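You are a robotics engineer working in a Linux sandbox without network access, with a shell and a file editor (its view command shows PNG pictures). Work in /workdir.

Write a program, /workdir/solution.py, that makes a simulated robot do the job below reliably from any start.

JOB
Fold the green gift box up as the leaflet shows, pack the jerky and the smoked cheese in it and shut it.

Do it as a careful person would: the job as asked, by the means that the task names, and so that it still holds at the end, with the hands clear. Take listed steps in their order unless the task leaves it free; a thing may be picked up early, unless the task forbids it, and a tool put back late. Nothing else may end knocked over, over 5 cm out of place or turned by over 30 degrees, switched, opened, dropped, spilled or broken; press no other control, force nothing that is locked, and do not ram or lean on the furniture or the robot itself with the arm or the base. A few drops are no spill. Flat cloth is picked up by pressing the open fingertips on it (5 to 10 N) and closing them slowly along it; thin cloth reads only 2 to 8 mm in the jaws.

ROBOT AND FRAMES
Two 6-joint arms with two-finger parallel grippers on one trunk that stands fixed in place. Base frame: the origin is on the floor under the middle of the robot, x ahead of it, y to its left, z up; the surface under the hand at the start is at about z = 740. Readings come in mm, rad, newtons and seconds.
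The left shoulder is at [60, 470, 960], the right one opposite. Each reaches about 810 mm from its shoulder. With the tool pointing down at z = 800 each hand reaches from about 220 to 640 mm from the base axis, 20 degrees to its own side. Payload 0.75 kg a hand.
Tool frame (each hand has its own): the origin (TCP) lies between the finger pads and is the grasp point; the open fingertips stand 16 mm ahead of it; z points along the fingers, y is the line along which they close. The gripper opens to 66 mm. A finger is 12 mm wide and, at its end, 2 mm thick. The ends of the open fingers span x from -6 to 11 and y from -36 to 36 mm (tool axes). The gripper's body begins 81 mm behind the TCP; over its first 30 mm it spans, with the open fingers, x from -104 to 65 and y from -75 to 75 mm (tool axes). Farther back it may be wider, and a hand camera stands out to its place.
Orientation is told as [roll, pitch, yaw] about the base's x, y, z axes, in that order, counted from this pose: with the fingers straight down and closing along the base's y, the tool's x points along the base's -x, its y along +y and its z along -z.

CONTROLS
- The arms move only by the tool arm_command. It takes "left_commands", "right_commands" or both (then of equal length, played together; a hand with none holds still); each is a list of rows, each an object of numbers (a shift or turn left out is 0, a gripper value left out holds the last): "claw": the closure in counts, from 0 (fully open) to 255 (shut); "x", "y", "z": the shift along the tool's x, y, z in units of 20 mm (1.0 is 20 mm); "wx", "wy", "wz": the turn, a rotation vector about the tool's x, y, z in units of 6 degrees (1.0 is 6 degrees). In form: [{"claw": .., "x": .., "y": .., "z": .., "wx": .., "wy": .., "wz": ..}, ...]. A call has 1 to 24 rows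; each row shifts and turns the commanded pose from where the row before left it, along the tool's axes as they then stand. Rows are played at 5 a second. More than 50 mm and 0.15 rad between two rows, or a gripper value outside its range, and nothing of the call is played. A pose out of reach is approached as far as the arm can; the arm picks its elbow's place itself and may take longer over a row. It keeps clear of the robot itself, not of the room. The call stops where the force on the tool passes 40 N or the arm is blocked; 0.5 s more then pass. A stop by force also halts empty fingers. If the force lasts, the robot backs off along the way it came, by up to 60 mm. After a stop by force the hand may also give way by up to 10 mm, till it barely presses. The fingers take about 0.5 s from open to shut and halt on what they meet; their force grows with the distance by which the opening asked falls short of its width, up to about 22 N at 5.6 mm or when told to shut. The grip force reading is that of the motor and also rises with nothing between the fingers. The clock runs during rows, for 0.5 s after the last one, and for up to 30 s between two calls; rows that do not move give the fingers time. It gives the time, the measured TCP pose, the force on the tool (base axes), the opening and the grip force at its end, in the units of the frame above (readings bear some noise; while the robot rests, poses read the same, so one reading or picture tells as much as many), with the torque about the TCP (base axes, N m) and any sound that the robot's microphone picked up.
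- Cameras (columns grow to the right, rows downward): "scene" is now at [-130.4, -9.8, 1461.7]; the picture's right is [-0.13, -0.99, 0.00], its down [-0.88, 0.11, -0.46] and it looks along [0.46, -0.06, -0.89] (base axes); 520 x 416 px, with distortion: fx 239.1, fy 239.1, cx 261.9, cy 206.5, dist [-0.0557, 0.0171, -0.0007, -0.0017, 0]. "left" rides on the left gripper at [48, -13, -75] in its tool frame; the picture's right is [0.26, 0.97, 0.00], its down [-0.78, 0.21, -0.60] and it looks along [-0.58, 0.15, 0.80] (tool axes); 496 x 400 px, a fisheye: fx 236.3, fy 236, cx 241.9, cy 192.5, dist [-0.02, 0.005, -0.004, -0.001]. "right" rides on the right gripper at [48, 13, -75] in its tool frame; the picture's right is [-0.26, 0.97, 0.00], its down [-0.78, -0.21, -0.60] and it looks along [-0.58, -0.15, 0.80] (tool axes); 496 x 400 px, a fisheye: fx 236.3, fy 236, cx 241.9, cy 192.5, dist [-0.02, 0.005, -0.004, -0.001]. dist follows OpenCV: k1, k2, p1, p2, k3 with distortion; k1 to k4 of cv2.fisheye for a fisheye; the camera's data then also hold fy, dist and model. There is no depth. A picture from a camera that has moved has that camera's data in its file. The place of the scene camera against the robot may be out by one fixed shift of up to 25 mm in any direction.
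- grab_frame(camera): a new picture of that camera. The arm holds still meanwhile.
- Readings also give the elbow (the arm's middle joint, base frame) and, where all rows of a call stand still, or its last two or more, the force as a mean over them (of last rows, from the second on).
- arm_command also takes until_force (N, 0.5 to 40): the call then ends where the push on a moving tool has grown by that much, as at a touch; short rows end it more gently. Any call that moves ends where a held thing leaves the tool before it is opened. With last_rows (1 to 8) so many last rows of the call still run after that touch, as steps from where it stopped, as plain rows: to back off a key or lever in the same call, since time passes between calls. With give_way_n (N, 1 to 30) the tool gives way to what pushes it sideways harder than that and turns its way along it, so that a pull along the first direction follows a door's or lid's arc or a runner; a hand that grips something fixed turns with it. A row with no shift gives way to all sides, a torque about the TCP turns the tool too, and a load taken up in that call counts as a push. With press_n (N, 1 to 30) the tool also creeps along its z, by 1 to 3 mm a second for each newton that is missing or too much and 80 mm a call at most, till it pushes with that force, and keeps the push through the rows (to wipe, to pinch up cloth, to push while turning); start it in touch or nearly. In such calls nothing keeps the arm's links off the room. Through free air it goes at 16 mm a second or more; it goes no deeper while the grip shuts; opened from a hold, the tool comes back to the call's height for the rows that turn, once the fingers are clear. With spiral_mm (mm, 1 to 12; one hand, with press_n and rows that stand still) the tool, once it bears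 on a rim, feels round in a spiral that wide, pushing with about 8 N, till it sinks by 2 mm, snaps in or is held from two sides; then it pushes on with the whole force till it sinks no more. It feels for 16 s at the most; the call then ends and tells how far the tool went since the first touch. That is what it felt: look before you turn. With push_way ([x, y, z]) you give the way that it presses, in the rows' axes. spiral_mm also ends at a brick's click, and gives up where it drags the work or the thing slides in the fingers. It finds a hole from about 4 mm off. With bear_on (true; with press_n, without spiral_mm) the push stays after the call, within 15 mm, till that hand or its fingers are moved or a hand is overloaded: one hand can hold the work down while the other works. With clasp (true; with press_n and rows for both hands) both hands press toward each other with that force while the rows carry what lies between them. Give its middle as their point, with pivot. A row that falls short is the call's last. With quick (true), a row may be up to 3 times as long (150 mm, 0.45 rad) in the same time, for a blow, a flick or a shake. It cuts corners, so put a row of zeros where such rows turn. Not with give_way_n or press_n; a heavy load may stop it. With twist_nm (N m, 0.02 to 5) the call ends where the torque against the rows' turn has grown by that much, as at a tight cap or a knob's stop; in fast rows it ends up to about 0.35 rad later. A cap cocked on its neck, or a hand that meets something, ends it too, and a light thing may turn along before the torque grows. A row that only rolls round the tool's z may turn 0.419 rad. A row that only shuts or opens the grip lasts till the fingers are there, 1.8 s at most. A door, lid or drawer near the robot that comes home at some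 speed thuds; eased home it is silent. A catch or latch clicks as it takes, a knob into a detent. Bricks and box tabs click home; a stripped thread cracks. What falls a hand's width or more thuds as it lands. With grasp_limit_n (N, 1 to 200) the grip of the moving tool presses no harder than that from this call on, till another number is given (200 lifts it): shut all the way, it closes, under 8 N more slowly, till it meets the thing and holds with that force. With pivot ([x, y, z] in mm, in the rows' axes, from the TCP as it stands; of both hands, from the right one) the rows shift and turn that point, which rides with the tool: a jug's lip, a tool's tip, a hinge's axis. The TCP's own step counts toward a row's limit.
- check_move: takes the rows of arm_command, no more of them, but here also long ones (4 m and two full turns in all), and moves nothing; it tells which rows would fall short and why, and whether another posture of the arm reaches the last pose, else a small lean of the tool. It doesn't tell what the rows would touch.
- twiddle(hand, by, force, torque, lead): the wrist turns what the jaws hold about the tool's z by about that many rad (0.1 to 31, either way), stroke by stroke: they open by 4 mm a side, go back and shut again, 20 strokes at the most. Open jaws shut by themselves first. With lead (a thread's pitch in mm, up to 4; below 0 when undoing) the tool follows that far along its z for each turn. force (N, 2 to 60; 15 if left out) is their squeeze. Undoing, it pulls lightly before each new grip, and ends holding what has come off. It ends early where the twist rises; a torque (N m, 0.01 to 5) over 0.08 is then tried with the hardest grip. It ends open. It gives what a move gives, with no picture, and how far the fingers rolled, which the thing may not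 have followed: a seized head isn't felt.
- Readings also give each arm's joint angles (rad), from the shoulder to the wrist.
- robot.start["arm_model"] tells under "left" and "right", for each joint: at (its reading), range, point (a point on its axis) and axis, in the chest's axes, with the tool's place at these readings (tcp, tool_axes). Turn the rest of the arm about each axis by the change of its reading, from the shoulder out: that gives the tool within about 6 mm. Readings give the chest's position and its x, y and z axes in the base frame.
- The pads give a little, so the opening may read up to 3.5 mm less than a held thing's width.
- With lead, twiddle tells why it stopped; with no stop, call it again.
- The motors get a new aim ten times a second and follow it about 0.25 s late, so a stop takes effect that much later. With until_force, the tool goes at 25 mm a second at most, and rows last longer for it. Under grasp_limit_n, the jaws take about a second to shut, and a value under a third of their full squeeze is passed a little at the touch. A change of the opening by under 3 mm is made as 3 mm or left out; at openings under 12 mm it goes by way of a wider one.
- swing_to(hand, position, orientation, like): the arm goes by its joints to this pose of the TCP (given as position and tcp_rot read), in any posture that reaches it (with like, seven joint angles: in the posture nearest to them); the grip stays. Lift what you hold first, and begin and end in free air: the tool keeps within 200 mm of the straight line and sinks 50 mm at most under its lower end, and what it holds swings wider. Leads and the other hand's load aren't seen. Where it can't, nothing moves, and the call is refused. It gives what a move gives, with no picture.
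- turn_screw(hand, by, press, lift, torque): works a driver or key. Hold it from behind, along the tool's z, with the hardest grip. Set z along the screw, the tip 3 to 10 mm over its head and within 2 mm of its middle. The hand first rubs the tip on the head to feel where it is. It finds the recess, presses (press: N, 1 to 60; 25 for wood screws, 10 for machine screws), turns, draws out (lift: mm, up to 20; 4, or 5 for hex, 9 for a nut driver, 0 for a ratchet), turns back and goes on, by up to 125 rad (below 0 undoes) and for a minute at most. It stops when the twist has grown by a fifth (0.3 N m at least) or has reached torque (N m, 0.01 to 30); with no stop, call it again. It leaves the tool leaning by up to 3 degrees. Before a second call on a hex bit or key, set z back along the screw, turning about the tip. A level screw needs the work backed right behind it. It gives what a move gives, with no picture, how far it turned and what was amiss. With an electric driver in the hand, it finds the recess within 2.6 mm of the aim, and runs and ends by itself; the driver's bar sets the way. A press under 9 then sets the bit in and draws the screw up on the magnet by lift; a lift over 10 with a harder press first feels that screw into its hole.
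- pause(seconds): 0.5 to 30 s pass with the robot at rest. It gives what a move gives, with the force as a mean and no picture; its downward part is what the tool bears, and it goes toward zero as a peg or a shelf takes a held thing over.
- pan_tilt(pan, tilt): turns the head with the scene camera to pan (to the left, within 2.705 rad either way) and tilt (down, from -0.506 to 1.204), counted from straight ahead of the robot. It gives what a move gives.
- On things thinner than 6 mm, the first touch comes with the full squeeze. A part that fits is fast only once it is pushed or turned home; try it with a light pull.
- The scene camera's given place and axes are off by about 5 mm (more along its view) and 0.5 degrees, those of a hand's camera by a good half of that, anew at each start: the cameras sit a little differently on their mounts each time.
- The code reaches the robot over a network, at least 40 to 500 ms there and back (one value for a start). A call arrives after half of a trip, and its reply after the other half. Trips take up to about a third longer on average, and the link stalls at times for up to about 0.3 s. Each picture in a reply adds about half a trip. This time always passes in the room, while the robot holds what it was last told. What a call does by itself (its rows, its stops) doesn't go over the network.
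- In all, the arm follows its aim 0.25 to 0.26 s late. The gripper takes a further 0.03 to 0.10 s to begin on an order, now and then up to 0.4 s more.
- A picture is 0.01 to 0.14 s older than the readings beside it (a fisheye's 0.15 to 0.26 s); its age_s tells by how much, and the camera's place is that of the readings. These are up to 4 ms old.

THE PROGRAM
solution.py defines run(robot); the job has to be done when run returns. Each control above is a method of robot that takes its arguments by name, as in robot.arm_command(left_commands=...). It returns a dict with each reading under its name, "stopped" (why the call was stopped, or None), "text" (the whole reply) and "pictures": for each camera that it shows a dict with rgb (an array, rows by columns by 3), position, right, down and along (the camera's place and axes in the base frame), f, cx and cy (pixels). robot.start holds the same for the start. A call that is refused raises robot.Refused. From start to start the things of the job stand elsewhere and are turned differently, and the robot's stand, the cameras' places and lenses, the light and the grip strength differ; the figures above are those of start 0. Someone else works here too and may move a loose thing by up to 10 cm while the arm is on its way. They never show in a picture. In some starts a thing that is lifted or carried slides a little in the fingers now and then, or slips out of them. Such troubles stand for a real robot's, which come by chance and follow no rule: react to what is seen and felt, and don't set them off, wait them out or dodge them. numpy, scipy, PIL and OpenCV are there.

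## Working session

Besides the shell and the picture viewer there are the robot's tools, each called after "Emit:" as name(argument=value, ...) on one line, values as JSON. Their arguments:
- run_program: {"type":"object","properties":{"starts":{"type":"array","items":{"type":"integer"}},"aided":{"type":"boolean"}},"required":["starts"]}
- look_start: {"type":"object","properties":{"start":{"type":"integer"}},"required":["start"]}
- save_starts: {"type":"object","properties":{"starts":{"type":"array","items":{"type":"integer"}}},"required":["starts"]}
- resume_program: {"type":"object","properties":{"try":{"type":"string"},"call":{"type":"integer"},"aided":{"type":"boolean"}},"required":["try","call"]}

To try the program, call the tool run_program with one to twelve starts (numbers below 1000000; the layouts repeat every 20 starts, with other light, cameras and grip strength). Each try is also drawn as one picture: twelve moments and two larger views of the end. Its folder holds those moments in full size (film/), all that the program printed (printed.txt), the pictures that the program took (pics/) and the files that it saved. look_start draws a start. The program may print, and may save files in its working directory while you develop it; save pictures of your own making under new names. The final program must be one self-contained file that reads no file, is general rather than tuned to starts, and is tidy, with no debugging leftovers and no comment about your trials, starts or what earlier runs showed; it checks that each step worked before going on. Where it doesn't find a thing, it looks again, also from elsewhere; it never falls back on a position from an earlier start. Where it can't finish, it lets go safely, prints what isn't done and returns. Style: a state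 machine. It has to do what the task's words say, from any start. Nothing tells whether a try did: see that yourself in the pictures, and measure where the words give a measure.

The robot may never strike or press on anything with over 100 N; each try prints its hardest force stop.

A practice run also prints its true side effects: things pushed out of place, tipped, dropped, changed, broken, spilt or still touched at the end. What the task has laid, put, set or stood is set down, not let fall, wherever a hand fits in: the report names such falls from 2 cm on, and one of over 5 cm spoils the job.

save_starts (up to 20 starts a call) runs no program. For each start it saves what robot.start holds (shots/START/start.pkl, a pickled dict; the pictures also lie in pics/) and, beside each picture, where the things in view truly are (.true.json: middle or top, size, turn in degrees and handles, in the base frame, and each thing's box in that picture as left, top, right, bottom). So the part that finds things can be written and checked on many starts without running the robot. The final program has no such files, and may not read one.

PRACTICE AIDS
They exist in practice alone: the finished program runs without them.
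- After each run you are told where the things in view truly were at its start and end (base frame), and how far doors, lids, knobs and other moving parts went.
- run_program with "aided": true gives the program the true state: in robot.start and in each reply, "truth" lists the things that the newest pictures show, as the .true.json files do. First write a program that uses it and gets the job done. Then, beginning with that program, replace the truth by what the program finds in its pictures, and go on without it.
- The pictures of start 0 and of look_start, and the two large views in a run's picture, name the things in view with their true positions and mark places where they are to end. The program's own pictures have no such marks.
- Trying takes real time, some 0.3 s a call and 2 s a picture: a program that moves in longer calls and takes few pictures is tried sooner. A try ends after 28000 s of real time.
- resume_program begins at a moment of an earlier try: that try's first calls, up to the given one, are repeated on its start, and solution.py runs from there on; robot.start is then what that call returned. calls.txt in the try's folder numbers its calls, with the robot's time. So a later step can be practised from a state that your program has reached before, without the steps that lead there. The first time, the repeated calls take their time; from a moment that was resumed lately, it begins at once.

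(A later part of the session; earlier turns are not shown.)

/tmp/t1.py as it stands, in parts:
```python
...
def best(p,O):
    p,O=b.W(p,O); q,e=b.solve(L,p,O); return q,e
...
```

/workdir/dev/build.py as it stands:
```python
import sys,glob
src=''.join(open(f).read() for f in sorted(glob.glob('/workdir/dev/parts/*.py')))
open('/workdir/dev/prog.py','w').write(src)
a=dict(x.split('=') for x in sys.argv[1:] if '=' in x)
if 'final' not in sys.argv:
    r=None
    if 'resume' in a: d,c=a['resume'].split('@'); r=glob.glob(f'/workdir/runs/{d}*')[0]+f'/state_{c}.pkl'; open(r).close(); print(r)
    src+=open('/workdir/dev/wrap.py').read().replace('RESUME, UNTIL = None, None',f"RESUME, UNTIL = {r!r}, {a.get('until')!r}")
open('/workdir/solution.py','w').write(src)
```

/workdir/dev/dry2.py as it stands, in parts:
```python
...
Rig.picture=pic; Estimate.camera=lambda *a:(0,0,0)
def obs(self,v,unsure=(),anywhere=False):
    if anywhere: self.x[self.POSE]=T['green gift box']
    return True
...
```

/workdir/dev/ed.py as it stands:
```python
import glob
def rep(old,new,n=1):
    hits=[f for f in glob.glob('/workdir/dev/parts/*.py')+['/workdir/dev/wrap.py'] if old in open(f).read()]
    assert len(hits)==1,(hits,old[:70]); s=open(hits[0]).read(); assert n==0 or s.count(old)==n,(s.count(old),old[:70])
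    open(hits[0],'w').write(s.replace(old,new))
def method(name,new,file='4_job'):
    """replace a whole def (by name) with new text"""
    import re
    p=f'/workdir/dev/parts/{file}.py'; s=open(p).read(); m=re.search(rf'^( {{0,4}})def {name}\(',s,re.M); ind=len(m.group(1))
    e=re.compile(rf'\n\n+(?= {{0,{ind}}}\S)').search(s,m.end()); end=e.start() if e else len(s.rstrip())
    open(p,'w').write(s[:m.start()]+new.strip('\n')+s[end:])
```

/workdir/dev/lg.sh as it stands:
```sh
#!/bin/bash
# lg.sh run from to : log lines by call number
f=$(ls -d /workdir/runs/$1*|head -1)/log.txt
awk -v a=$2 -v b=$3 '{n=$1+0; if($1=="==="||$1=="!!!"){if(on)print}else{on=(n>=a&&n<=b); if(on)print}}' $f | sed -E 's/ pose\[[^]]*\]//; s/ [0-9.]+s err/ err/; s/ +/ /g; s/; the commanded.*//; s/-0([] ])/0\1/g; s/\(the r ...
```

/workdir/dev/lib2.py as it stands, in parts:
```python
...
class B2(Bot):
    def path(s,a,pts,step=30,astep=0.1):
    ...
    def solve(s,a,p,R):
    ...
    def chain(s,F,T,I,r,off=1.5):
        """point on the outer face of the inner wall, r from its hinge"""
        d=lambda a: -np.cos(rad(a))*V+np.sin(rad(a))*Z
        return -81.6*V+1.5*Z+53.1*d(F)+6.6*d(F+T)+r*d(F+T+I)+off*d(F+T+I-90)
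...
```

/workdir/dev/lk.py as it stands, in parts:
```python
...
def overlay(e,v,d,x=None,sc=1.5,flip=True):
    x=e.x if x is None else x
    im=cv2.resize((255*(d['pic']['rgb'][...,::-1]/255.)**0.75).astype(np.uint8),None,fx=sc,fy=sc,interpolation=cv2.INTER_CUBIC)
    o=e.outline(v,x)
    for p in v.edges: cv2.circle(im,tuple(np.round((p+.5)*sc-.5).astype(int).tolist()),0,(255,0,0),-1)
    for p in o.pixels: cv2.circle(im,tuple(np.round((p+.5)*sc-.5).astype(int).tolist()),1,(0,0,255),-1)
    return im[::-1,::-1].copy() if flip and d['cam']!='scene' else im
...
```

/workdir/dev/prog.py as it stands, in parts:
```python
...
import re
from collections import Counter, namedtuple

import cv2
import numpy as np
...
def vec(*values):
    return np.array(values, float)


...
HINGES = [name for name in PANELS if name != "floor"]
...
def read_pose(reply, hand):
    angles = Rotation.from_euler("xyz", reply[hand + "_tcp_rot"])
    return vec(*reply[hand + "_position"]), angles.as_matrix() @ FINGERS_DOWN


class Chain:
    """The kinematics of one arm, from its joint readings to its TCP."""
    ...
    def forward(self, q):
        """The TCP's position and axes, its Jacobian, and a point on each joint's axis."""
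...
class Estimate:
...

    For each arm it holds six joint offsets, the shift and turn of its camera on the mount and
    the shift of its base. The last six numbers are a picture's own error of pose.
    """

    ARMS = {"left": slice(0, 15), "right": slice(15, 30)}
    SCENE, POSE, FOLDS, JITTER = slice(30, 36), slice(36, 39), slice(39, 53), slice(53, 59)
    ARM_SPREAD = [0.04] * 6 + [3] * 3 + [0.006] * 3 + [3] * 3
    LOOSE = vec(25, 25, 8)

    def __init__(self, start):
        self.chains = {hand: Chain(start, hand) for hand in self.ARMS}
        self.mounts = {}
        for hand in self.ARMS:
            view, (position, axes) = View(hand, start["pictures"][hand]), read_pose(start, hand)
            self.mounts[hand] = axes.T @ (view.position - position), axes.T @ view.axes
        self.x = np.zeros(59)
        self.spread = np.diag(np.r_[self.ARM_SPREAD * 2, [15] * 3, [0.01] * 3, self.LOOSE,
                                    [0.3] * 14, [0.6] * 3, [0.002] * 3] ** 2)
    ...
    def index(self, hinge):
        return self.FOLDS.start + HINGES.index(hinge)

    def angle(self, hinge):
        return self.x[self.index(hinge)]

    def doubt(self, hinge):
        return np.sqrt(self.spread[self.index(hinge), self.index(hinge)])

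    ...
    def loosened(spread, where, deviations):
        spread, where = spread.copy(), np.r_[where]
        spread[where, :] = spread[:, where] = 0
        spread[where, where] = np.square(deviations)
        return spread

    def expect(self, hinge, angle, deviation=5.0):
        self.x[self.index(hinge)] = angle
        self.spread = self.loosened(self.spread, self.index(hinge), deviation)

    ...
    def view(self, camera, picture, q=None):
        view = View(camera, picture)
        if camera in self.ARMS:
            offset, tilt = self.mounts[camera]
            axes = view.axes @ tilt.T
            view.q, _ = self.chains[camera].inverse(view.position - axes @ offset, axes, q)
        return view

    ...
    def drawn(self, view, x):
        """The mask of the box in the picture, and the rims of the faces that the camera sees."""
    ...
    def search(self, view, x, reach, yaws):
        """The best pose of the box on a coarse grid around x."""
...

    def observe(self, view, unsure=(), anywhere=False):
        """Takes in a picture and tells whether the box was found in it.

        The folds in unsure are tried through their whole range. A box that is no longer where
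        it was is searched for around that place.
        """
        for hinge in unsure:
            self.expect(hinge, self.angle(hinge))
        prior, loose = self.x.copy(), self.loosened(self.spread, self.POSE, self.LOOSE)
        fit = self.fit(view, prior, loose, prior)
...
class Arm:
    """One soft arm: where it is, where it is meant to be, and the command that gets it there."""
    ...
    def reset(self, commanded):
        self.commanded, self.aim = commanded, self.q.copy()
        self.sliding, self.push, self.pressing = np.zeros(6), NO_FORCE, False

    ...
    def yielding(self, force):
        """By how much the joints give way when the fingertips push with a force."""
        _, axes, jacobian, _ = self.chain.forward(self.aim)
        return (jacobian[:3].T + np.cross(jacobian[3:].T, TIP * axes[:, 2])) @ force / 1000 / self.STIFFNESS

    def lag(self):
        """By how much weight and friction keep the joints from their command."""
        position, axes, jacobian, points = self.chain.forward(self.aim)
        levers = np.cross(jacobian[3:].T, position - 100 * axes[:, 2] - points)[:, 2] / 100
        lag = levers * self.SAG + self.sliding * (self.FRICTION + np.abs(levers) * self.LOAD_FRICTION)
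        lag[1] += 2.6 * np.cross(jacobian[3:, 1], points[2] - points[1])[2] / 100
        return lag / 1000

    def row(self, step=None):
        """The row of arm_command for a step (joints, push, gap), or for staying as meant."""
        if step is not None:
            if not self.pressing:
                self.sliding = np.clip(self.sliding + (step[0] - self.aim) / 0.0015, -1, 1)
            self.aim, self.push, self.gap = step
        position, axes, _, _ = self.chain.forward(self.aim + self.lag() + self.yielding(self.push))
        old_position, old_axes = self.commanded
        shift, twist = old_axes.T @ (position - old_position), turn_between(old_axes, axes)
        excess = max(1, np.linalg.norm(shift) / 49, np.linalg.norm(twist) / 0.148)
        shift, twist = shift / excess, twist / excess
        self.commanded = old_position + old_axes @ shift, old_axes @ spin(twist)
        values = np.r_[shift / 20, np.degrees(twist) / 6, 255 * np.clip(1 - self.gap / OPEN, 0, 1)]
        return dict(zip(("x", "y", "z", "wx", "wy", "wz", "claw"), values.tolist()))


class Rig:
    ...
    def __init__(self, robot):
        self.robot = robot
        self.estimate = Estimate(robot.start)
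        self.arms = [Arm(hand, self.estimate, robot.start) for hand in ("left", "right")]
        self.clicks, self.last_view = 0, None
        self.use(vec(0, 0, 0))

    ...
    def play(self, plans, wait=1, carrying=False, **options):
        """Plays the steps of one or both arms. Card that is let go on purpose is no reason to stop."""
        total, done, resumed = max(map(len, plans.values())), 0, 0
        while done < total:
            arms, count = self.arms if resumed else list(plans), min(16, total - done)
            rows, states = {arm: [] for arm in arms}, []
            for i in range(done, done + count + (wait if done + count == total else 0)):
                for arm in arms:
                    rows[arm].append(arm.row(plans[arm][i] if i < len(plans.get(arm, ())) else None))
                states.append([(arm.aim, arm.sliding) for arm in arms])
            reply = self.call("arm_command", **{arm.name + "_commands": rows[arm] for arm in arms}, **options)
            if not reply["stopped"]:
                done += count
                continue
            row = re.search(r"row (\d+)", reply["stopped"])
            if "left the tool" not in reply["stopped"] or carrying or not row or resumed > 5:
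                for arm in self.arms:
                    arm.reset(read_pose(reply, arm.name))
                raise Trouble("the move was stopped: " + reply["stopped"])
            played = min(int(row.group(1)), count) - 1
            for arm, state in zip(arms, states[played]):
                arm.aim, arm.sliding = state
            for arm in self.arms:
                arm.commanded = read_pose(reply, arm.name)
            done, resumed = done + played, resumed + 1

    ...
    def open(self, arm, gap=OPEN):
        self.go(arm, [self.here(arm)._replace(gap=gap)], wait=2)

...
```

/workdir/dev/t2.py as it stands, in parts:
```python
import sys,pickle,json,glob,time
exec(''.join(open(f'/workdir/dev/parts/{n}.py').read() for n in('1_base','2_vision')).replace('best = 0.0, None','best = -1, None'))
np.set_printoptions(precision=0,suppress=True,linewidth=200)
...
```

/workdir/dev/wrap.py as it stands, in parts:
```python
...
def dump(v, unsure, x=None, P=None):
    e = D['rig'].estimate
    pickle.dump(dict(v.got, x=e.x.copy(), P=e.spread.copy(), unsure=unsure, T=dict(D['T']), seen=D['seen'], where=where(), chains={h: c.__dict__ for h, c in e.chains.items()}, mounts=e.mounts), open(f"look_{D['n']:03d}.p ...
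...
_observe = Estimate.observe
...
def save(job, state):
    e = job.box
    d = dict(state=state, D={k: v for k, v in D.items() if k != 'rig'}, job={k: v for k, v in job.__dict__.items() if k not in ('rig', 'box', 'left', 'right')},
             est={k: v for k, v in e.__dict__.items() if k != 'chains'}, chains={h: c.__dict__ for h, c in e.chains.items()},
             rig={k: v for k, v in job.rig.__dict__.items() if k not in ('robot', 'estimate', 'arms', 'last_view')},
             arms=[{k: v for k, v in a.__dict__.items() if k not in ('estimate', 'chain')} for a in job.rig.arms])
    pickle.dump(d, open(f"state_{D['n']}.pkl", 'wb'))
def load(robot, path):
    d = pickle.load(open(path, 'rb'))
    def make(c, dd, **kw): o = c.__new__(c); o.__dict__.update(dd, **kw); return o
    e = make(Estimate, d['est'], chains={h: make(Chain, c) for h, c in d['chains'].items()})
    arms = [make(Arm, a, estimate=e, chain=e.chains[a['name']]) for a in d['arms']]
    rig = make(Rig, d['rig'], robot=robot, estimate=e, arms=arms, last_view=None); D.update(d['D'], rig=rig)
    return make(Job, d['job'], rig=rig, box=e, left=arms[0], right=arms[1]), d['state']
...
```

```bash
cd /workdir; dev/lg.sh 051_start11 288 356 200; echo; dev/lg.sh 051_start1 302 390 200
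```

```text
288 fold_ears:1199 r[27 -266 91] e[2 2 -2] F[9 8 -3] o0 box[-8 3 2 -1 0]
=== crease_front () call 288 t=542
289 look:911 l[-51 92 150] e[-1 2 0] F[0 0 -6] o66 box[-8 3 2 -1 0]
291 LOOK left True n198 s0.90 err[ 8.3 -0.8 0.8] Rs=92~0/88 RFe=81~2/85
292 carry_by_side:1027 l[-80 44 96] e[-1 3 0] F[-1 3 3] o50 box[-8 1 2 -1 0]
293 carry_by_side:1027 l[-87 32 83] e[-1 2 0] F[-4 6 0] o50 box[-8 1 2 -1 0]
294 carry_by_side:1028 l[-87 32 29] e[-1 2 1] F[1 0 4] o50 box[-8 1 2 -1 0]
295 carry_by_side:1029 l[-89 34 28] e[-3 4 0] F[1 1 3] o2 box[-7 1 2 -1 0]
296 carry_by_side:1031 l[-89 34 30] e[-3 4 -1] F[3 -1 -6] o2 box[-7 2 3 0 1] F=-0
297 carry_by_side:1034 l[-87 34 28] e[-1 4 0] F[-4 8 5] o2 box[-6 2 2 0 0]
298 carry_by_side:1035 l[-88 34 28] e[-1 4 0] F[-1 1 1] o50 box[-5 2 2 0 0]
299 carry_by_side:1036 l[-86 32 83] e[0 2 0] F[0 1 -5] o50 box[-5 2 2 0 0]
300 look:911 l[-58 81 135] e[0 3 -1] F[4 -6 -3] o66 box[-5 2 2 0 0]
301 look:911 l[-51 92 150] e[-1 2 0] F[-1 -1 -5] o66 box[-5 2 2 0 0]
303 LOOK left True n191 s0.85 err[ 6.2 -0.9 0.8] Rs=91~0/88 RFe=81~2/85
304 hold_floor:1206 l[11 25 88] e[-1 3 -2] F[4 -2 2] o6 box[-6 1 2 -1 0]
305 hold_floor:1207 l[13 25 18] e[1 3 1] F[-2 2 3] o0 box[-6 1 2 -1 0]
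306 hold_floor:1207 l[12 23 5] e[0 1 2] F[-7 5 6] o0 box[-5 0 1 -1 0] RBe=81
307 hold_floor:1207 l[13 23 4] e[1 1 1] F[-1 2 26] o0 box[-5 0 1 -1 0]
308 look:911 r[-38 -239 109] e[2 1 -1] F[9 6 -3] o66 box[-5 0 1 -1 0]
310 LOOK right True n278 s0.89 err[ 5.9 -0.7 0.1] F=-1~1/0 I=12~3/10 RFe=81~2/85 RBe=85~3/81
311 crease_front:1225 r[0 -194 58] e[0 1 -2] F[-6 -5 5] o48 box[-6 1 1 0 0]
312 crease_front:1226 r[3 -192 12] e[3 1 2] F[-9 -10 10] o27 box[-6 1 1 0 0]
313 crease_front:1227 r[-1 -140 51] e[-1 1 -4] F[0 -2 -9] o27 box[-6 1 1 0 0] F=23 T=9 I=19
314 crease_front:1228 r[-1 -148 44] e[-1 2 -2] F[0 3 1] o2 box[-5 1 1 0 0] F=26 T=6 I=15
315 crease_front:1231 r[-1 -156 16] e[-1 1 -1] F[-9 -7 16] o2 box[-5 1 1 0 0] F=0 I=33
316 crease_front:1232 r[1 -138 23] e[1 0 0] F[-7 -12 16] o2 box[-5 1 1 0 0] I=92
318 crease_front:1234 r[1 -98 79] e[1 1 -5] F[-10 -23 -4] o2 box[-5 1 1 0 0] F=72 T=2 I=23 RFe=88 LFe=88
320 crease_front:1236 r[1 -130 59] e[1 2 -3] F[10 15 -5] o2 box[-5 1 1 0 0] F=36 I=48 RFe=85 LFe=84
321 crease_front:1237 r[1 -131 59] e[1 1 -3] F[8 13 -4] o27 box[-5 1 1 0 0]
322 crease_front:1238 r[1 -132 98] e[1 0 -4] F[-1 0 -6] o27 box[-5 1 1 0 0]
=== roll_front () call 322 t=611
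323 look:911 r[-39 -239 108] e[1 1 -2] F[7 6 -3] o66 box[-5 1 1 0 0]
325 LOOK right True n252 s0.91 err[3.9 3.9 0.2] F=35~1/36 I=26~2/48 Rs=91~0/88 RFe=81~2/85 RBe=85~3/81 Ls=92~0/87
326 roll_front:1258 r[65 -162 47] e[1 1 -2] F[-5 -2 4] o46 box[-4 -4 1 0 0]
327 roll_front:1259 r[65 -70 50] e[1 -1 -4] F[-9 -13 5] o43 box[-4 -4 1 0 0] F=90 T=11 I=80 RFe=90 LFe=90
328 roll_front:1261 r[69 -79 22] e[5 -4 0] F[-3 -3 1] o17 box[-4 -4 1 0 0] T=42 I=123 stopped in row 10 (right hand): the held thing left the tool
329 roll_front:1261 l[14 20 4] e[1 2 1] F[-3 2 20] o0 r[69 -78 22] e[5 -4 0] F[11 14 2] o18 box[-4 -4 1 0 0]
330 roll_front:1263 r[69 -83 22] e[5 -5 2] F[3 1 1] o8 box[-4 -4 1 0 0] T=57
331 roll_front:1268 l[15 18 6] e[3 -1 3] F[0 1 -2] o0 box[-7 1 2 1 0]
332 roll_front:1268 l[16 16 29] e[4 -2 6] F[7 -4 -6] o0 box[-7 1 2 1 0]
333 roll_front:1269 l[-24 76 98] e[4 -2 5] F[5 -4 -4] o0 box[-7 1 2 1 1]
334 carry_by_front:1043 r[68 -75 29] e[4 3 9] F[-9 -15 0] o8 box[-6 4 9 1 1] I=120
335 carry_by_front:1045 r[69 -75 31] e[5 4 11] F[10 14 -6] o8 box[-4 5 12 0 1]
=== latch_front () call 335 t=638
336 latch_front:1280 r[68 -74 37] e[4 4 11] F[-15 -16 1] o12 box[-5 2 11 0 4] T=53
337 latch_front:1281 r[69 -74 38] e[5 4 12] F[-2 -2 0] o9 box[-4 5 17 0 0] T=58
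338 look:911 l[-66 16 115] e[1 -2 6] F[-5 8 0] o66 box[-3 6 16 0 1]
339 look:911 l[-69 8 117] e[1 -2 7] F[-4 10 0] o66 box[-3 6 16 0 1]
341 LOOK left True n127 s0.75 err[-2.7 10.9 -0.5] RFe=81~2/90 RBe=85~3/81 Ls=91~0/88 LFe=84~1/90
342 latch_front:1284 l[-68 -77 77] e[4 -2 7] F[-7 13 0] o34 box[3 -11 16 1 1]
343 latch_front:1285 l[-67 -77 67] e[5 -1 7] F[0 0 3] o0 box[3 -11 15 1 1]
344 latch_front:1288 l[-70 -69 50] e[2 7 -9] F[-4 8 5] o0 r[69 -79 23] e[5 -1 1] F[3 0 3] o9 box[-5 -2 2 2 0]
345 latch_front:1288 l[-72 -64 38] e[0 12 -19] F[1 -2 3] o0 r[69 -79 23] e[5 -1 4] F[-6 -11 7] o9 box[-5 -1 2 2 0]
346 latch_front:1288 l[-73 -61 31] e[-1 15 -25] F[2 -2 4] o0 r[69 -79 22] e[5 0 6] F[-12 -15 8] o9 box[-4 0 1 2 0]
347 latch_front:1288 l[-71 -56 26] e[1 19 -30] F[-1 4 5] o0 r[69 -79 22] e[5 -1 6] F[-9 -14 8] o9 box[-4 0 1 2 0]
348 latch_front:1288 l[-69 -54 23] e[3 21 -33] F[-2 7 5] o0 r[69 -78 22] e[4 -1 6] F[-9 -13 8] o9 box[-4 0 1 2 0]
349 latch_front:1292 r[65 -75 20] e[0 2 4] F[-11 -13 0] o23 box[-7 -3 2 1 0] T=49 I=111
350 latch_front:1293 l[-67 -67 45] e[5 9 -11] F[3 -5 -4] o0 box[-8 -4 2 2 0]
351 latch_front:1293 l[-65 -75 93] e[7 0 7] F[2 -3 -3] o0 box[-8 -4 2 2 0]
!!! TROUBLE the tabs did not click
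352 let_go:889 l[-66 -77 95] e[6 -1 9] F[2 -5 -3] o24 box[-8 -4 2 2 0]
353 let_go:892 l[-72 -76 153] e[2 -1 7] F[1 -1 -5] o24 box[-8 -3 2 2 0]
354 let_go:893 box[-8 -3 2 2 0]
355 rest:904 l[290 421 219] e[0 1 -1] F[6 -3 1] o66 box[354 58 2 1 0]
356 let_go:889 r[64 -74 17] e[-1 3 2] F[-3 -6 0] o35 box[-8 -8 2 1 0] T=46 I=102
=== latch_front () call 356 t=675

302 fold_ears:1199 r[24 -267 92] e[-1 1 -1] F[8 7 -3] o1 box[0 -7 2 -1 0]
=== crease_front () call 302 t=562
303 look:911 l[-49 91 149] e[1 1 -1] F[0 0 -5] o66 box[0 -7 2 -1 0]
305 LOOK left True n196 s0.91 err[0.7 7.5 0.4]
306 carry_by_side:1027 l[-79 44 95] e[0 3 -1] F[-1 3 2] o50 box[-1 -7 2 0 0]
307 carry_by_side:1027 l[-87 32 83] e[0 2 0] F[-3 6 2] o50 box[-1 -7 2 0 0]
308 carry_by_side:1028 l[-87 30 28] e[0 0 0] F[0 -1 3] o50 box[-1 -7 2 0 0]
309 carry_by_side:1029 l[-88 33 26] e[-2 3 -2] F[0 1 3] o2 box[-2 -6 2 0 0] Ls=90
310 carry_by_side:1031 l[-88 32 28] e[-2 2 -3] F[4 -3 -6] o2 box[-2 -5 3 0 1] F=0
311 carry_by_side:1034 l[-87 33 26] e[-1 3 -2] F[-4 7 5] o2 box[-1 -4 2 0 0]
312 carry_by_side:1035 l[-87 32 26] e[0 2 -2] F[-4 7 3] o50 box[-1 -4 2 0 0] Ls=87
313 carry_by_side:1036 l[-86 32 80] e[0 2 -3] F[0 2 -6] o50 box[-1 -4 2 0 0]
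314 look:911 l[-57 80 135] e[0 2 -1] F[5 -8 -2] o66 box[-1 -4 2 0 0]
315 look:911 l[-51 91 148] e[-1 1 -2] F[0 -2 -6] o66 box[-1 -4 2 0 0]
317 LOOK left True n205 s0.94 err[2.1 6.4 0.5]
318 hold_floor:1206 l[12 23 89] e[0 1 -1] F[2 0 2] o0 box[-2 -6 2 0 0]
319 hold_floor:1207 l[11 24 16] e[-1 2 -1] F[-6 5 4] o0 box[-2 -6 2 0 0]
320 hold_floor:1207 l[12 23 4] e[0 1 1] F[-6 4 7] o0 box[-1 -7 1 0 0] RBe=80
321 hold_floor:1207 l[13 22 3] e[1 0 0] F[-3 2 25] o0 box[0 -8 1 0 0]
322 look:911 r[-40 -240 109] e[0 0 -1] F[8 5 -4] o66 box[0 -8 1 0 0]
324 LOOK right True n295 s0.93 err[2.2 6. 0.3] F=-0~1/0 T=0~0/4 I=11~2/8 RBe=85~3/80
325 crease_front:1225 r[-2 -197 57] e[-2 -1 -2] F[-6 -4 4] o51 box[-2 -6 1 0 0]
326 crease_front:1226 r[-1 -195 12] e[-1 -2 2] F[-8 -10 13] o27 box[-2 -6 1 0 0]
327 crease_front:1227 r[-3 -141 52] e[-3 0 -3] F[-1 -2 -8] o28 box[-2 -6 1 0 0] F=23 T=10 I=17
328 crease_front:1228 r[-3 -148 44] e[-3 2 -1] F[4 5 0] o2 box[-2 -6 1 0 0] F=27 T=7 I=12
329 crease_front:1231 r[-3 -157 15] e[-3 0 -2] F[-5 -4 14] o3 box[-2 -6 1 0 0] F=0 T=9 I=29
330 crease_front:1232 r[-2 -140 22] e[-2 -2 -1] F[-8 -13 14] o2 box[-2 -6 1 0 0] I=90
332 crease_front:1234 r[-3 -99 79] e[-3 0 -6] F[-11 -22 -4] o2 box[-2 -6 1 0 0] F=72 T=3 I=22 RFe=88 Ls=84 LFe=87
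334 crease_front:1236 r[-3 -131 59] e[-3 1 -3] F[9 16 -4] o2 box[-2 -6 1 0 0] F=38 I=45 RFe=84 LFe=83
335 crease_front:1237 r[-1 -133 60] e[-1 -1 -2] F[6 9 -5] o27 box[-2 -6 1 0 0]
336 crease_front:1238 r[-1 -133 100] e[-1 -1 -2] F[-1 -1 -5] o27 box[-2 -6 1 0 0]
=== roll_front () call 336 t=629
337 look:911 r[-40 -240 109] e[0 0 -1] F[6 7 -3] o66 box[-2 -6 1 0 0]
339 LOOK right True n210 s0.89 err[-0.7 10.7 -0.3] F=36~1/38 T=0~0/5 I=42~2/45 Rs=91~0/87 RBe=85~3/80
340 roll_front:1258 r[64 -164 48] e[0 -1 -1] F[-7 -5 5] o47 box[1 -11 1 0 0]
341 roll_front:1259 r[62 -71 50] e[-2 -2 -4] F[-9 -11 4] o44 box[1 -11 1 0 0] F=90 T=13 I=79 RFe=90 LFe=91
342 roll_front:1261 r[66 -75 34] e[2 0 11] F[-13 -19 18] o26 box[2 -10 1 0 0] T=29 I=115
343 roll_front:1263 r[66 -79 31] e[2 -1 11] F[-2 -5 17] o17 box[2 -10 1 0 0] T=38 I=122
!!! TROUBLE the front wall reads 17 mm between the fingers
344 let_go:889 l[14 14 11] e[2 -6 8] F[-2 -1 6] o23 box[2 -8 1 0 0] T=55 Ls=87
345 let_go:892 l[12 54 51] e[0 1 -2] F[6 -4 -6] o24 box[4 -4 2 0 0] T=59 RBe=71
346 let_go:893 box[4 -4 2 0 0]
347 rest:903 l[364 170 108] e[-1 1 -2] F[-1 1 -6] o24 box[360 108 2 -1 0]
348 rest:904 l[290 419 219] e[0 -1 -1] F[6 -2 1] o66 box[360 108 2 -1 0]
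349 let_go:889 r[64 -78 20] e[0 0 0] F[0 -1 4] o24 box[3 -10 1 -2 0] T=49 I=110
350 let_go:892 r[55 -77 81] e[0 1 1] F[14 21 0] o24 box[-3 -13 42 -1 10] T=45
351 let_go:893 box[-6 -17 42 -2 10]
352 rest:903 r[407 28 106] e[-1 -1 -4] F[-1 0 -5] o24 box[351 92 61 -1 14]
353 rest:904 r[311 -320 200] e[1 0 0] F[6 5 1] o66 box[351 90 2 -3 0] T=31 I=71
=== roll_front () call 353 t=663
354 hold_floor:1206 l[11 23 88] e[-1 1 -2] F[-7 6 3] o0 box[-5 -22 2 -3 0] F=52 RFe=86 LFe=85
355 hold_floor:1207 l[11 23 17] e[-1 1 0] F[-4 3 3] o0 box[-5 -22 2 -3 0]
356 hold_floor:1207 l[11 22 4] e[-1 0 1] F[-5 5 8] o0 box[-5 -23 1 -3 0] RBe=64
357 hold_floor:1207 l[13 21 3] e[1 -1 0] F[-2 0 21] o0 box[-4 -24 1 -3 0]
358 look:911 r[-41 -241 108] e[-1 -1 -2] F[-5 -5 1] o66 box[-4 -24 1 -3 0]
360 LOOK right True n194 s0.87 err[ 1.8 12.8 0.7] F=49~1/52 T=0~0/31 I=113~5/71 RBe=85~3/65
361 roll_front:1258 r[64 -163 49] e[0 0 0] F[-5 -3 4] o46 box[-1 -13 1 -1 0]
362 roll_front:1259 r[62 -73 47] e[-2 -4 -7] F[-10 -14 4] o44 box[0 -13 1 -1 0] F=90 RFe=90 LFe=91
363 roll_front:1261 r[67 -81 21] e[3 -7 -1] F[-9 -17 12] o18 box[0 -12 1 0 0] T=54 I=112
364 roll_front:1263 r[68 -85 19] e[4 -7 -1] F[-11 -22 10] o8 box[0 -11 1 0 0] T=59 I=120
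365 roll_front:1268 l[15 34 4] e[2 0 1] F[-1 0 1] o0 box[0 -11 1 0 0]
366 roll_front:1268 l[13 34 21] e[0 0 -2] F[5 -4 -7] o0 box[1 -9 2 0 0] RBe=67
367 roll_front:1269 l[-27 93 91] e[-1 0 -1] F[5 -4 -5] o0 box[1 -8 2 0 0]
368 carry_by_front:1043 r[68 -81 19] e[4 -2 -1] F[-10 -18 4] o8 box[0 -6 2 -1 0]
369 carry_by_front:1045 r[64 -77 19] e[0 1 -1] F[9 13 -4] o8 box[-5 -3 2 0 0]
=== latch_front () call 369 t=695
370 latch_front:1280 r[64 -79 23] e[0 -1 -3] F[-14 -16 2] o13 box[-5 -7 11 0 5] T=53
371 latch_front:1281 r[64 -79 23] e[0 -1 -3] F[-12 -12 3] o9 box[-4 -3 13 -1 5] T=58
372 look:911 l[-68 19 107] e[-1 1 -2] F[-5 10 0] o66 box[-3 -3 13 -1 5]
373 look:911 l[-70 10 108] e[0 0 -2] F[-5 10 0] o66 box[-3 -3 13 -1 5]
375 LOOK left True n88 s0.60 err[ 3.9 20.8 1.1] RFe=84~1/90 RBe=85~3/68 LFe=85~3/90
376 latch_front:1284 l[-74 -77 69] e[-2 -2 -1] F[-3 3 2] o19 box[0 -24 13 -1 5]
377 latch_front:1285 l[-78 -77 60] e[-6 -2 0] F[-3 2 4] o2 box[8 -26 7 -3 3]
378 latch_front:1288 l[-73 -69 49] e[-1 7 -9] F[1 -3 13] o2 r[77 -88 19] e[13 -10 -2] F[-9 -15 10] o9 box[13 -13 1 -1 0]
379 latch_front:1288 l[-73 -69 49] e[-1 7 -8] F[-1 3 19] o2 r[77 -88 19] e[13 -10 1] F[12 4 14] o9 box[13 -13 1 -1 0]
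380 latch_front:1288 l[-73 -69 47] e[-1 7 -9] F[-1 1 22] o2 r[77 -88 19] e[13 -10 2] F[10 4 16] o9 box[13 -13 1 -1 0]
381 latch_front:1288 l[-73 -68 44] e[-1 7 -12] F[1 -2 22] o2 r[77 -88 19] e[13 -10 4] F[8 2 18] o9 box[13 -13 1 -1 0]
382 latch_front:1288 l[-73 -68 42] e[-1 8 -14] F[4 -8 22] o2 r[77 -88 19] e[13 -10 5] F[-7 -14 20] o9 box[13 -13 1 -1 0]
383 latch_front:1292 r[62 -80 6] e[-2 -2 -7] F[-8 -10 1] o24 box[13 -13 2 0 1] T=51 I=112
384 latch_front:1293 l[-75 -66 41] e[-3 9 -15] F[-3 5 0] o2 box[12 -12 2 0 0]
385 latch_front:1293 l[-65 -66 72] e[7 9 -14] F[5 -2 -12] o4 box[11 -12 17 0 10] B=3
!!! TROUBLE the tabs did not click
386 let_go:889 l[-67 -72 84] e[5 3 -2] F[0 0 -5] o24 box[12 -12 5 0 2]
387 let_go:892 l[-73 -74 144] e[1 1 -2] F[1 0 -6] o24 box[12 -12 5 0 2]
388 let_go:893 box[12 -12 4 0 2]
389 rest:904 l[289 419 219] e[-1 -1 -1] F[6 -3 1] o66 box[368 52 4 0 2]
390 let_go:889 r[61 -79 9] e[-3 0 -4] F[-11 -12 3] o37 box[12 -17 1 -1 0] T=45 I=103 B=-0
=== latch_front () call 390 t=738
```

```bash
cd /workdir; grep -h "stopped in row" runs/05*/log.txt | sed -E 's/.*(stopped in row)/\1/' | sed -E 's/row [0-9]+/row N/' | sort | uniq -c; grep -h "left the tool" runs/0[34]*/printed.txt | cut -c1-330 | head -5; head -c 600 runs/051_start11/calls.txt; sed -n 326,331p runs/051_start11/calls.txt | cut -c1-400
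```

```text
      2 stopped in row N (left hand): the arm was blocked (hand on something outside); the commanded pose is now the measured one
      4 stopped in row N (left hand): the force on the tool passed its limit at 40 N (the readings are from after the stop); the commanded pose is now the measured one
      2 stopped in row N (left hand): the force on the tool passed its limit at 46 N (the readings are from after the stop); the commanded pose is now the measured one
      2 stopped in row N (left hand): the force on the tool passed its limit at 47 N (the readings are from after the stop); the commanded pose is now the measured one
      2 stopped in row N (right hand): the force on the tool passed its limit at 40 N (the readings are from after the stop); the commanded pose is now the measured one
      3 stopped in row N (right hand): the held thing left the tool; the commanded pose is now the measured one
STOP stopped in row 10 (right hand): the held thing left the tool; the commanded pose is now the measured one
STOP stopped in row 3 (right hand): the held thing left the tool; the commanded pose is now the measured one
STOP stopped in row 3 (right hand): the held thing left the tool; the commanded pose is now the measured one
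STOP stopped in row 12 (right hand): the held thing left the tool; the commanded pose is now th
STOP stopped in row 3 (right hand): the held thing left the tool; the commanded pose is now the
1 1.0 s swing_to
2 3.6 s arm_command
3 4.5 s swing_to
4 6.6 s arm_command
5 6.8 s grab_frame
6 9.5 s arm_command
7 10.7 s pause
8 10.8 s grab_frame
9 13.9 s arm_command
10 15.1 s pause
11 15.2 s grab_frame
12 19.2 s arm_command
13 20.3 s pause
14 20.5 s grab_frame
15 25.0 s arm_command
16 26.2 s pause
17 26.3 s grab_frame
18 30.8 s arm_command
19 32.0 s pause
20 32.1 s grab_frame
21 35.9 s arm_command
22 37.1 s pause
23 37.2 s grab_frame
24 40.9 s arm_command
25 42.1 s pause
26 42.2 s grab_frame
27 46.2 s arm_command
28 48.1 s arm_command
29 49.2 s pause
30 49.4 s grab_frame
31 52.8 s arm_comm326 619.8 s arm_command
327 623.7 s arm_command
328 627.9 s arm_command
329 628.9 s arm_command
330 630.9 s arm_command
331 632.8 s arm_command
```

```bash
cd /workdir; cat > /tmp/a.py <<'E'
import sys,pickle; sys.path.insert(0,'/workdir/dev')
from prog import *
np.set_printoptions(precision=1,suppress=True)
d=pickle.load(open('runs/051_start11/state_322.pkl','rb'))
for a in d['arms']:
    c=Chain.__new__(Chain); c.__dict__.update(d['chains'][a['name']])
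    arm=Arm.__new__(Arm); arm.__dict__.update(a,chain=c)
    p=c.forward(a['q'])[0]
    print(a['name'],'cmd-meas',a['commanded'][0]-p,'lag',c.forward(a['aim']+arm.lag())[0]-c.forward(a['aim'])[0],'yield',c.forward(a['aim']+arm.yielding(a['push']))[0]-c.forward(a['aim'])[0], a['push'])
    arm.sliding=np.zeros(6); print('   static lag',c.forward(a['aim']+arm.lag())[0]-c.forward(a['aim'])[0])
E
python3 /tmp/a.py
```

```text
left cmd-meas [ -7.6   9.4 -19.2] lag [ 4.9 -3.8  8.2] yield [-11.6  14.2 -25.6] [  0.   0. -24.]
   static lag [ 4.7 -3.6  9.2]
right cmd-meas [ 5.4  4.3 26.7] lag [ 6.1  4.7 23. ] yield [0. 0. 0.] [0. 0. 0.]
   static lag [ 2.5  3.6 13.3]
```

```bash
cd /workdir; nproc; free -g | head -2
cat > /tmp/e1.py <<'E'
import sys; sys.path.insert(0,'/workdir/dev')
from ed import *
method('lag','''
    def lag(self, q, sliding):
        """By how much weight and friction keep the joints from their command."""
        position, axes, jacobian, points = self.chain.forward(q)
        levers = np.cross(jacobian[3:].T, position - 100 * axes[:, 2] - points)[:, 2] / 100
        lag = levers * self.SAG + sliding * (self.FRICTION + np.abs(levers) * self.LOAD_FRICTION)
        lag[1] += 2.6 * np.cross(jacobian[3:, 1], points[2] - points[1])[2] / 100
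        return lag / 1000

    def held_in_place(self):
        """The command that a stop leaves: the one that bears the arm's weight where it is."""
        return self.chain.forward(self.q + 0.9 * self.lag(self.q, 0))[:2]
''','3_motion')
rep("self.chain.forward(self.aim + self.lag() + self.yielding(self.push))","self.chain.forward(self.aim + self.lag(self.aim, self.sliding) + self.yielding(self.push))")
rep("""                    arm.reset(read_pose(reply, arm.name))
                raise""","""                    arm.reset(arm.held_in_place())
                raise""")
rep("                arm.commanded = read_pose(reply, arm.name)\n","                arm.commanded = arm.held_in_place()\n")
rep("""        total, done, resumed = max(map(len, plans.values())), 0, 0
""","""        total, done, resumed = max(map(len, plans.values())), 0, 0
        self.last_moved = next(iter(plans))
""")
rep("self.clicks, self.last_view = 0, None","self.clicks, self.last_view, self.last_moved = 0, None, None")
rep("a.lag()","a.lag(a.aim, a.sliding)")
rep("if k not in ('robot', 'estimate', 'arms', 'last_view')","if k not in ('robot', 'estimate', 'arms', 'last_view', 'last_moved')")
rep("arms=arms, last_view=None)","arms=arms, last_view=None, last_moved=None)")
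E
python3 /tmp/e1.py; sed -i 's/a.lag()/a.lag(a.aim,a.sliding)/' dev/dry2.py; cat dev/clear.py
```

```text
2
               total        used        free      shared  buff/cache   available
Mem:               3           0           3           0           0           3
import numpy as np
def hand_pts(op):
    P=[(x,y,z) for x in np.linspace(-104,65,8) for y in np.linspace(-75,75,7) for z in (-97,-127,-160) if not(x<-60 and abs(y)>51)]
    for s in(1,-1):
        for z,t,x0,x1 in((0,2,-5,6),(-20,11,-7,12),(-45,23,-10,25),(-71,35,-15,45),(-97,35,-15,50)):
            P+=[(x,s*(op/2+y),z) for x in(x0,x1) for y in(0,t)]
    return np.array(P,float)
def dist(Q,p,R,op):
    q=(Q-p)@R
    def box(lo,hi): return np.linalg.norm(np.maximum(np.maximum(np.array(lo)-q,q-np.array(hi)),0),axis=1).min()
    return min(box([-60,-75,-170],[65,75,-97]),box([-104,-51,-170],[65,51,-97]),box([-15,-op/2-35,-97],[48,op/2+35,-60]),box([-9,-op/2-20,-60],[25,op/2+20,-25]),box([-6,-op/2-6,-25],[10,op/2+6,0]))
def clear(A,B):
    PA=hand_pts(A[2])@A[1].T+A[0]; PB=hand_pts(B[2])@B[1].T+B[0]
    return min(dist(PA,*B),dist(PB,*A)),PA,PB
```

```bash
cd /workdir; cat > /tmp/e2.py <<'E'
import sys; sys.path.insert(0,'/workdir/dev')
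from ed import *
method('scan','''
    def scan(self, view, x, hinges):
        """Sets one or two folds of x to the angles that cover the picture's green best."""
        where, costs = [self.index(hinge) for hinge in hinges], []
        ranges = [range(-42 if "flap" in hinge or "ear" in hinge else 0, 131, 6 if len(hinges) == 1 else 9)
                  for hinge in hinges]
        expected, choices = x[where], np.array(list(product(*ranges)), float)
        for angles in choices:
            x[where] = angles
            mask = self.drawn(view, x)[0] > 0
            costs.append(np.count_nonzero(mask & view.other) + np.count_nonzero(~mask & view.green))
        x[where] = choices[np.argmin(costs + 3 * np.abs(choices - expected).sum(1))]
''','2_vision')
method('observe','''
    def observe(self, view, unsure=(), anywhere=False, held=False):
        """Takes in a picture and tells whether the box was found in it.

        The folds in unsure are tried through their whole range. Unless a hand has held it all
        along, a box that is no longer where it was is searched for around that place.
        """
        for hinge in unsure:
            self.expect(hinge, self.angle(hinge), 8)
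        prior, loose = self.x.copy(), self.spread if held else self.loosened(self.spread, self.POSE, self.LOOSE)
        fit = self.fit(view, prior, loose, prior)
        if (fit.share < 0.8 or fit.matched < 40) and not held:
            reach, yaws = (200, range(-180, 180, 6)) if anywhere else (120, range(-30, 31, 5))
            moved = self.search(view, prior, reach, yaws)
            other = self.fit(view, moved, loose, moved, 0.4)
            if other.matched * other.share > 1.3 * fit.matched * fit.share:
                fit, prior = other, moved
        pairs = [pair for pair in self.PAIRS if set(pair) <= set(unsure) and fit.share < 0.85]
        for groups in ([[hinge] for hinge in unsure], pairs):
            if groups:
                x, scanned = fit.x.copy(), prior.copy()
                for hinges in groups:
                    self.scan(view, x, hinges)
                where = [self.index(hinge) for hinge in unsure]
                scanned[where] = x[where]
                other = self.fit(view, scanned, loose, x, 0.6)
                if other.matched * other.share > 0.97 * fit.matched * fit.share:
                    fit, prior = other, scanned
        if fit.share < 0.55 or fit.matched < 30:
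            return False
        shift = fit.x[self.POSE] - self.pose
        if shift @ np.linalg.solve((fit.spread + self.spread)[self.POSE, self.POSE], shift) < 20:
            prior[self.POSE] = self.pose
            fit = self.fit(view, prior, self.spread, fit.x, 0.1)
        jitter = np.sqrt(np.diag(self.spread)[self.JITTER])
        self.x, self.spread = fit.x, self.loosened(fit.spread, self.JITTER, jitter)
        self.x[self.JITTER] = 0
        return True
''','2_vision')
rep('''    LOOSE = vec(25, 25, 8)
''','''    LOOSE = vec(25, 25, 8)
    PAIRS = ("front", "inner"), ("back", "lid")
''')
rep("from collections import Counter, namedtuple\n","from collections import Counter, namedtuple\nfrom itertools import product\n")
rep("def observe(self, view, unsure=(), anywhere=False):\n    dump(view, unsure); t0 = time.process_time(); ok = _observe(self, view, unsure, anywhere)","def observe(self, view, unsure=(), anywhere=False, held=False):\n    dump(view, unsure); t0 = time.process_time(); ok = _observe(self, view, unsure, anywhere, held)")
E
python3 /tmp/e2.py; sed -i 's/def obs(self,v,unsure=(),anywhere=False)/def obs(self,v,unsure=(),anywhere=False,held=False)/' dev/dry2.py; python3 dev/build.py
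cat > dev/tv.py <<'E'
import sys,time; sys.path.insert(0,'/workdir/dev')
from lk import *
TN = {'front': 'front wall', 'top': 'wall top', 'inner': 'inner wall', 'back': 'back wall', 'lid': 'lid', 'flap': 'lid flap'}
for su,n in ((1,'right'),(-1,'left')):
    TN['side',su]=n+' side'; TN['wing',su]=n+' lid wing'
    for sv,m in ((-1,'front'),(1,'back')): TN['ear',su,sv]=f'{n} {m} ear'
def test(run,n,unsure=None,pre=None,show=(),**kw):
    e,v,d=load(run,n); u=d['unsure'] if unsure is None else unsure
    if pre: pre(e)
    b=d['T']['green gift box']; tb=vec(*b['centre'][:2],b['yaw']); e0=e.pose-tb; t=time.time(); ok=e.observe(v,u,**kw); t=time.time()-t
    f=e.fit(v,e.x,e.spread,e.x,0.05)
    print(run,n,d['where'],ok,f'n{f.matched} s{f.share:.2f} {t:.1f}s',e0,'->',e.pose-tb,*[f"{h}={e.angle(h):.0f}~{e.doubt(h):.0f}/{d['T']['green gift box '+TN[h]]['now']:.0f}" for h in [*u,*show]])
    return e,v,d
E
cat > /tmp/a.py <<'E'
import sys; sys.path.insert(0,'/workdir/dev')
from tv import *
for n in (398,413,424,433,445): test('051_start0',n,['back','lid'])
def pre(e): e.expect('top',5,4)
for r,n in (('051_start0',347),('051_start11',325),('051_start1',339)):
    test(r,n,pre=pre,show=['top'])
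def pre(e): e.expect('top',15,15)
for r,n in (('051_start0',367),('051_start1',360)):
    test(r,n,pre=pre,show=['top'])
E
python3 /tmp/a.py
```

```text
051_start0 398 look:913 True n213 s0.97 0.8s [-2.   1.9 -0.3] -> [3.7 1.2 0.2] back=-0~1/-0 lid=1~2/-0
051_start0 413 look:913 True n225 s0.99 0.9s [2.7 4.2 0.2] -> [3.8 1.2 0.3] back=2~1/-0 lid=36~1/38
051_start0 424 look:913 True n215 s0.93 0.9s [ 6.  -9.4  0.7] -> [3.5 0.3 0.2] back=3~1/-0 lid=34~1/37
051_start0 433 look:913 True n221 s0.98 0.8s [6. 3. 0.] -> [3.6 0.4 0. ] back=2~1/-0 lid=34~1/37
051_start0 445 look:913 True n223 s0.94 0.7s [ 9.4  4.3 -0.7] -> [ 3.5  0.4 -0.2] back=2~1/-0 lid=36~1/38
051_start0 347 look:913 True n246 s0.90 0.8s [2.7 1.4 0.1] -> [ 0.1  5.1 -0.3] front=34~1/36 inner=36~4/50 top=8~4/1
051_start11 325 look:913 True n252 s0.93 0.7s [ 4.9 -0.7  0.1] -> [3.9 4.7 0.2] front=34~1/36 inner=30~4/48 top=7~4/3Traceback (most recent call last):
  File "/tmp/a.py", line 6, in <module>
    test(r,n,pre=pre,show=['top'])
    ~~~~^^^^^^^^^^^^^^^^^^^^^^^^^^
  File "/workdir/dev/tv.py", line 8, in test
    e,v,d=load(run,n); u=d['unsure'] if unsure is None else unsure
          ~~~~^^^^^^^
  File "/workdir/dev/lk.py", line 5, in load
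    d=pickle.load(open(glob.glob(f'/workdir/runs/{run}*')[0]+f'/look_{int(n):03d}.pkl','rb'))
                  ~~~~^^^^^^^^^^^^^^^^^^^^^^^^^^^^^^^^^^^^^^^^^^^^^^^^^^^^^^^^^^^^^^^^^^^^^^
FileNotFoundError: [Errno 2] No such file or directory: '/workdir/runs/051_start11/look_339.pkl'
```

```bash
cd /workdir; sed -i "s#glob.glob(f'/workdir/runs/{run}\*')\[0\]#sorted(glob.glob(f'/workdir/runs/{run}*'))[0]#" dev/lk.py; sed -i "s#glob.glob(f'/workdir/runs/{d}\*')\[0\]#sorted(glob.glob(f'/workdir/runs/{d}*'))[0]#" dev/build.py
cat >> dev/tv.py <<'E'
def truth_x(e,d,x=None):
    x=e.x.copy() if x is None else x.copy()
    for h in HINGES:
        t=d['T'].get('green gift box '+TN[h])
        if t: x[e.index(h)]=t['now']
    return x
E
cat > /tmp/a.py <<'E'
import sys; sys.path.insert(0,'/workdir/dev')
from tv import *
def pre(e): e.expect('top',5,4)
e0,v,d=load('051_start11',325); a=overlay(e0,v,d,truth_x(e0,d))
e,v,d=test('051_start11',325,pre=pre,show=['top']); b=overlay(e,v,d)
cv2.imwrite('v.png',np.hstack([a,b]))
for r,n in (('051_start0',347),('051_start11',325),('051_start1',339)):
    test(r,n,pre=pre,show=['top'],held=True)
E
python3 /tmp/a.py
```

```text
051_start11 325 look:913 True n252 s0.93 1.1s [ 4.9 -0.7  0.1] -> [3.9 4.7 0.2] front=34~1/36 inner=30~4/48 top=7~4/3
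051_start0 347 look:913 True n246 s0.90 0.8s [2.7 1.4 0.1] -> [ 0.1  5.1 -0.3] front=34~1/36 inner=36~4/50 top=8~4/1
051_start11 325 look:913 True n252 s0.93 0.9s [ 4.9 -0.7  0.1] -> [3.9 4.7 0.2] front=34~1/36 inner=30~4/48 top=7~4/3
051_start1 339 look:913 True n219 s0.89 0.8s [2.2 6.  0.3] -> [-0.7 10.7 -0.3] front=36~1/38 inner=38~4/45 top=5~4/5
```

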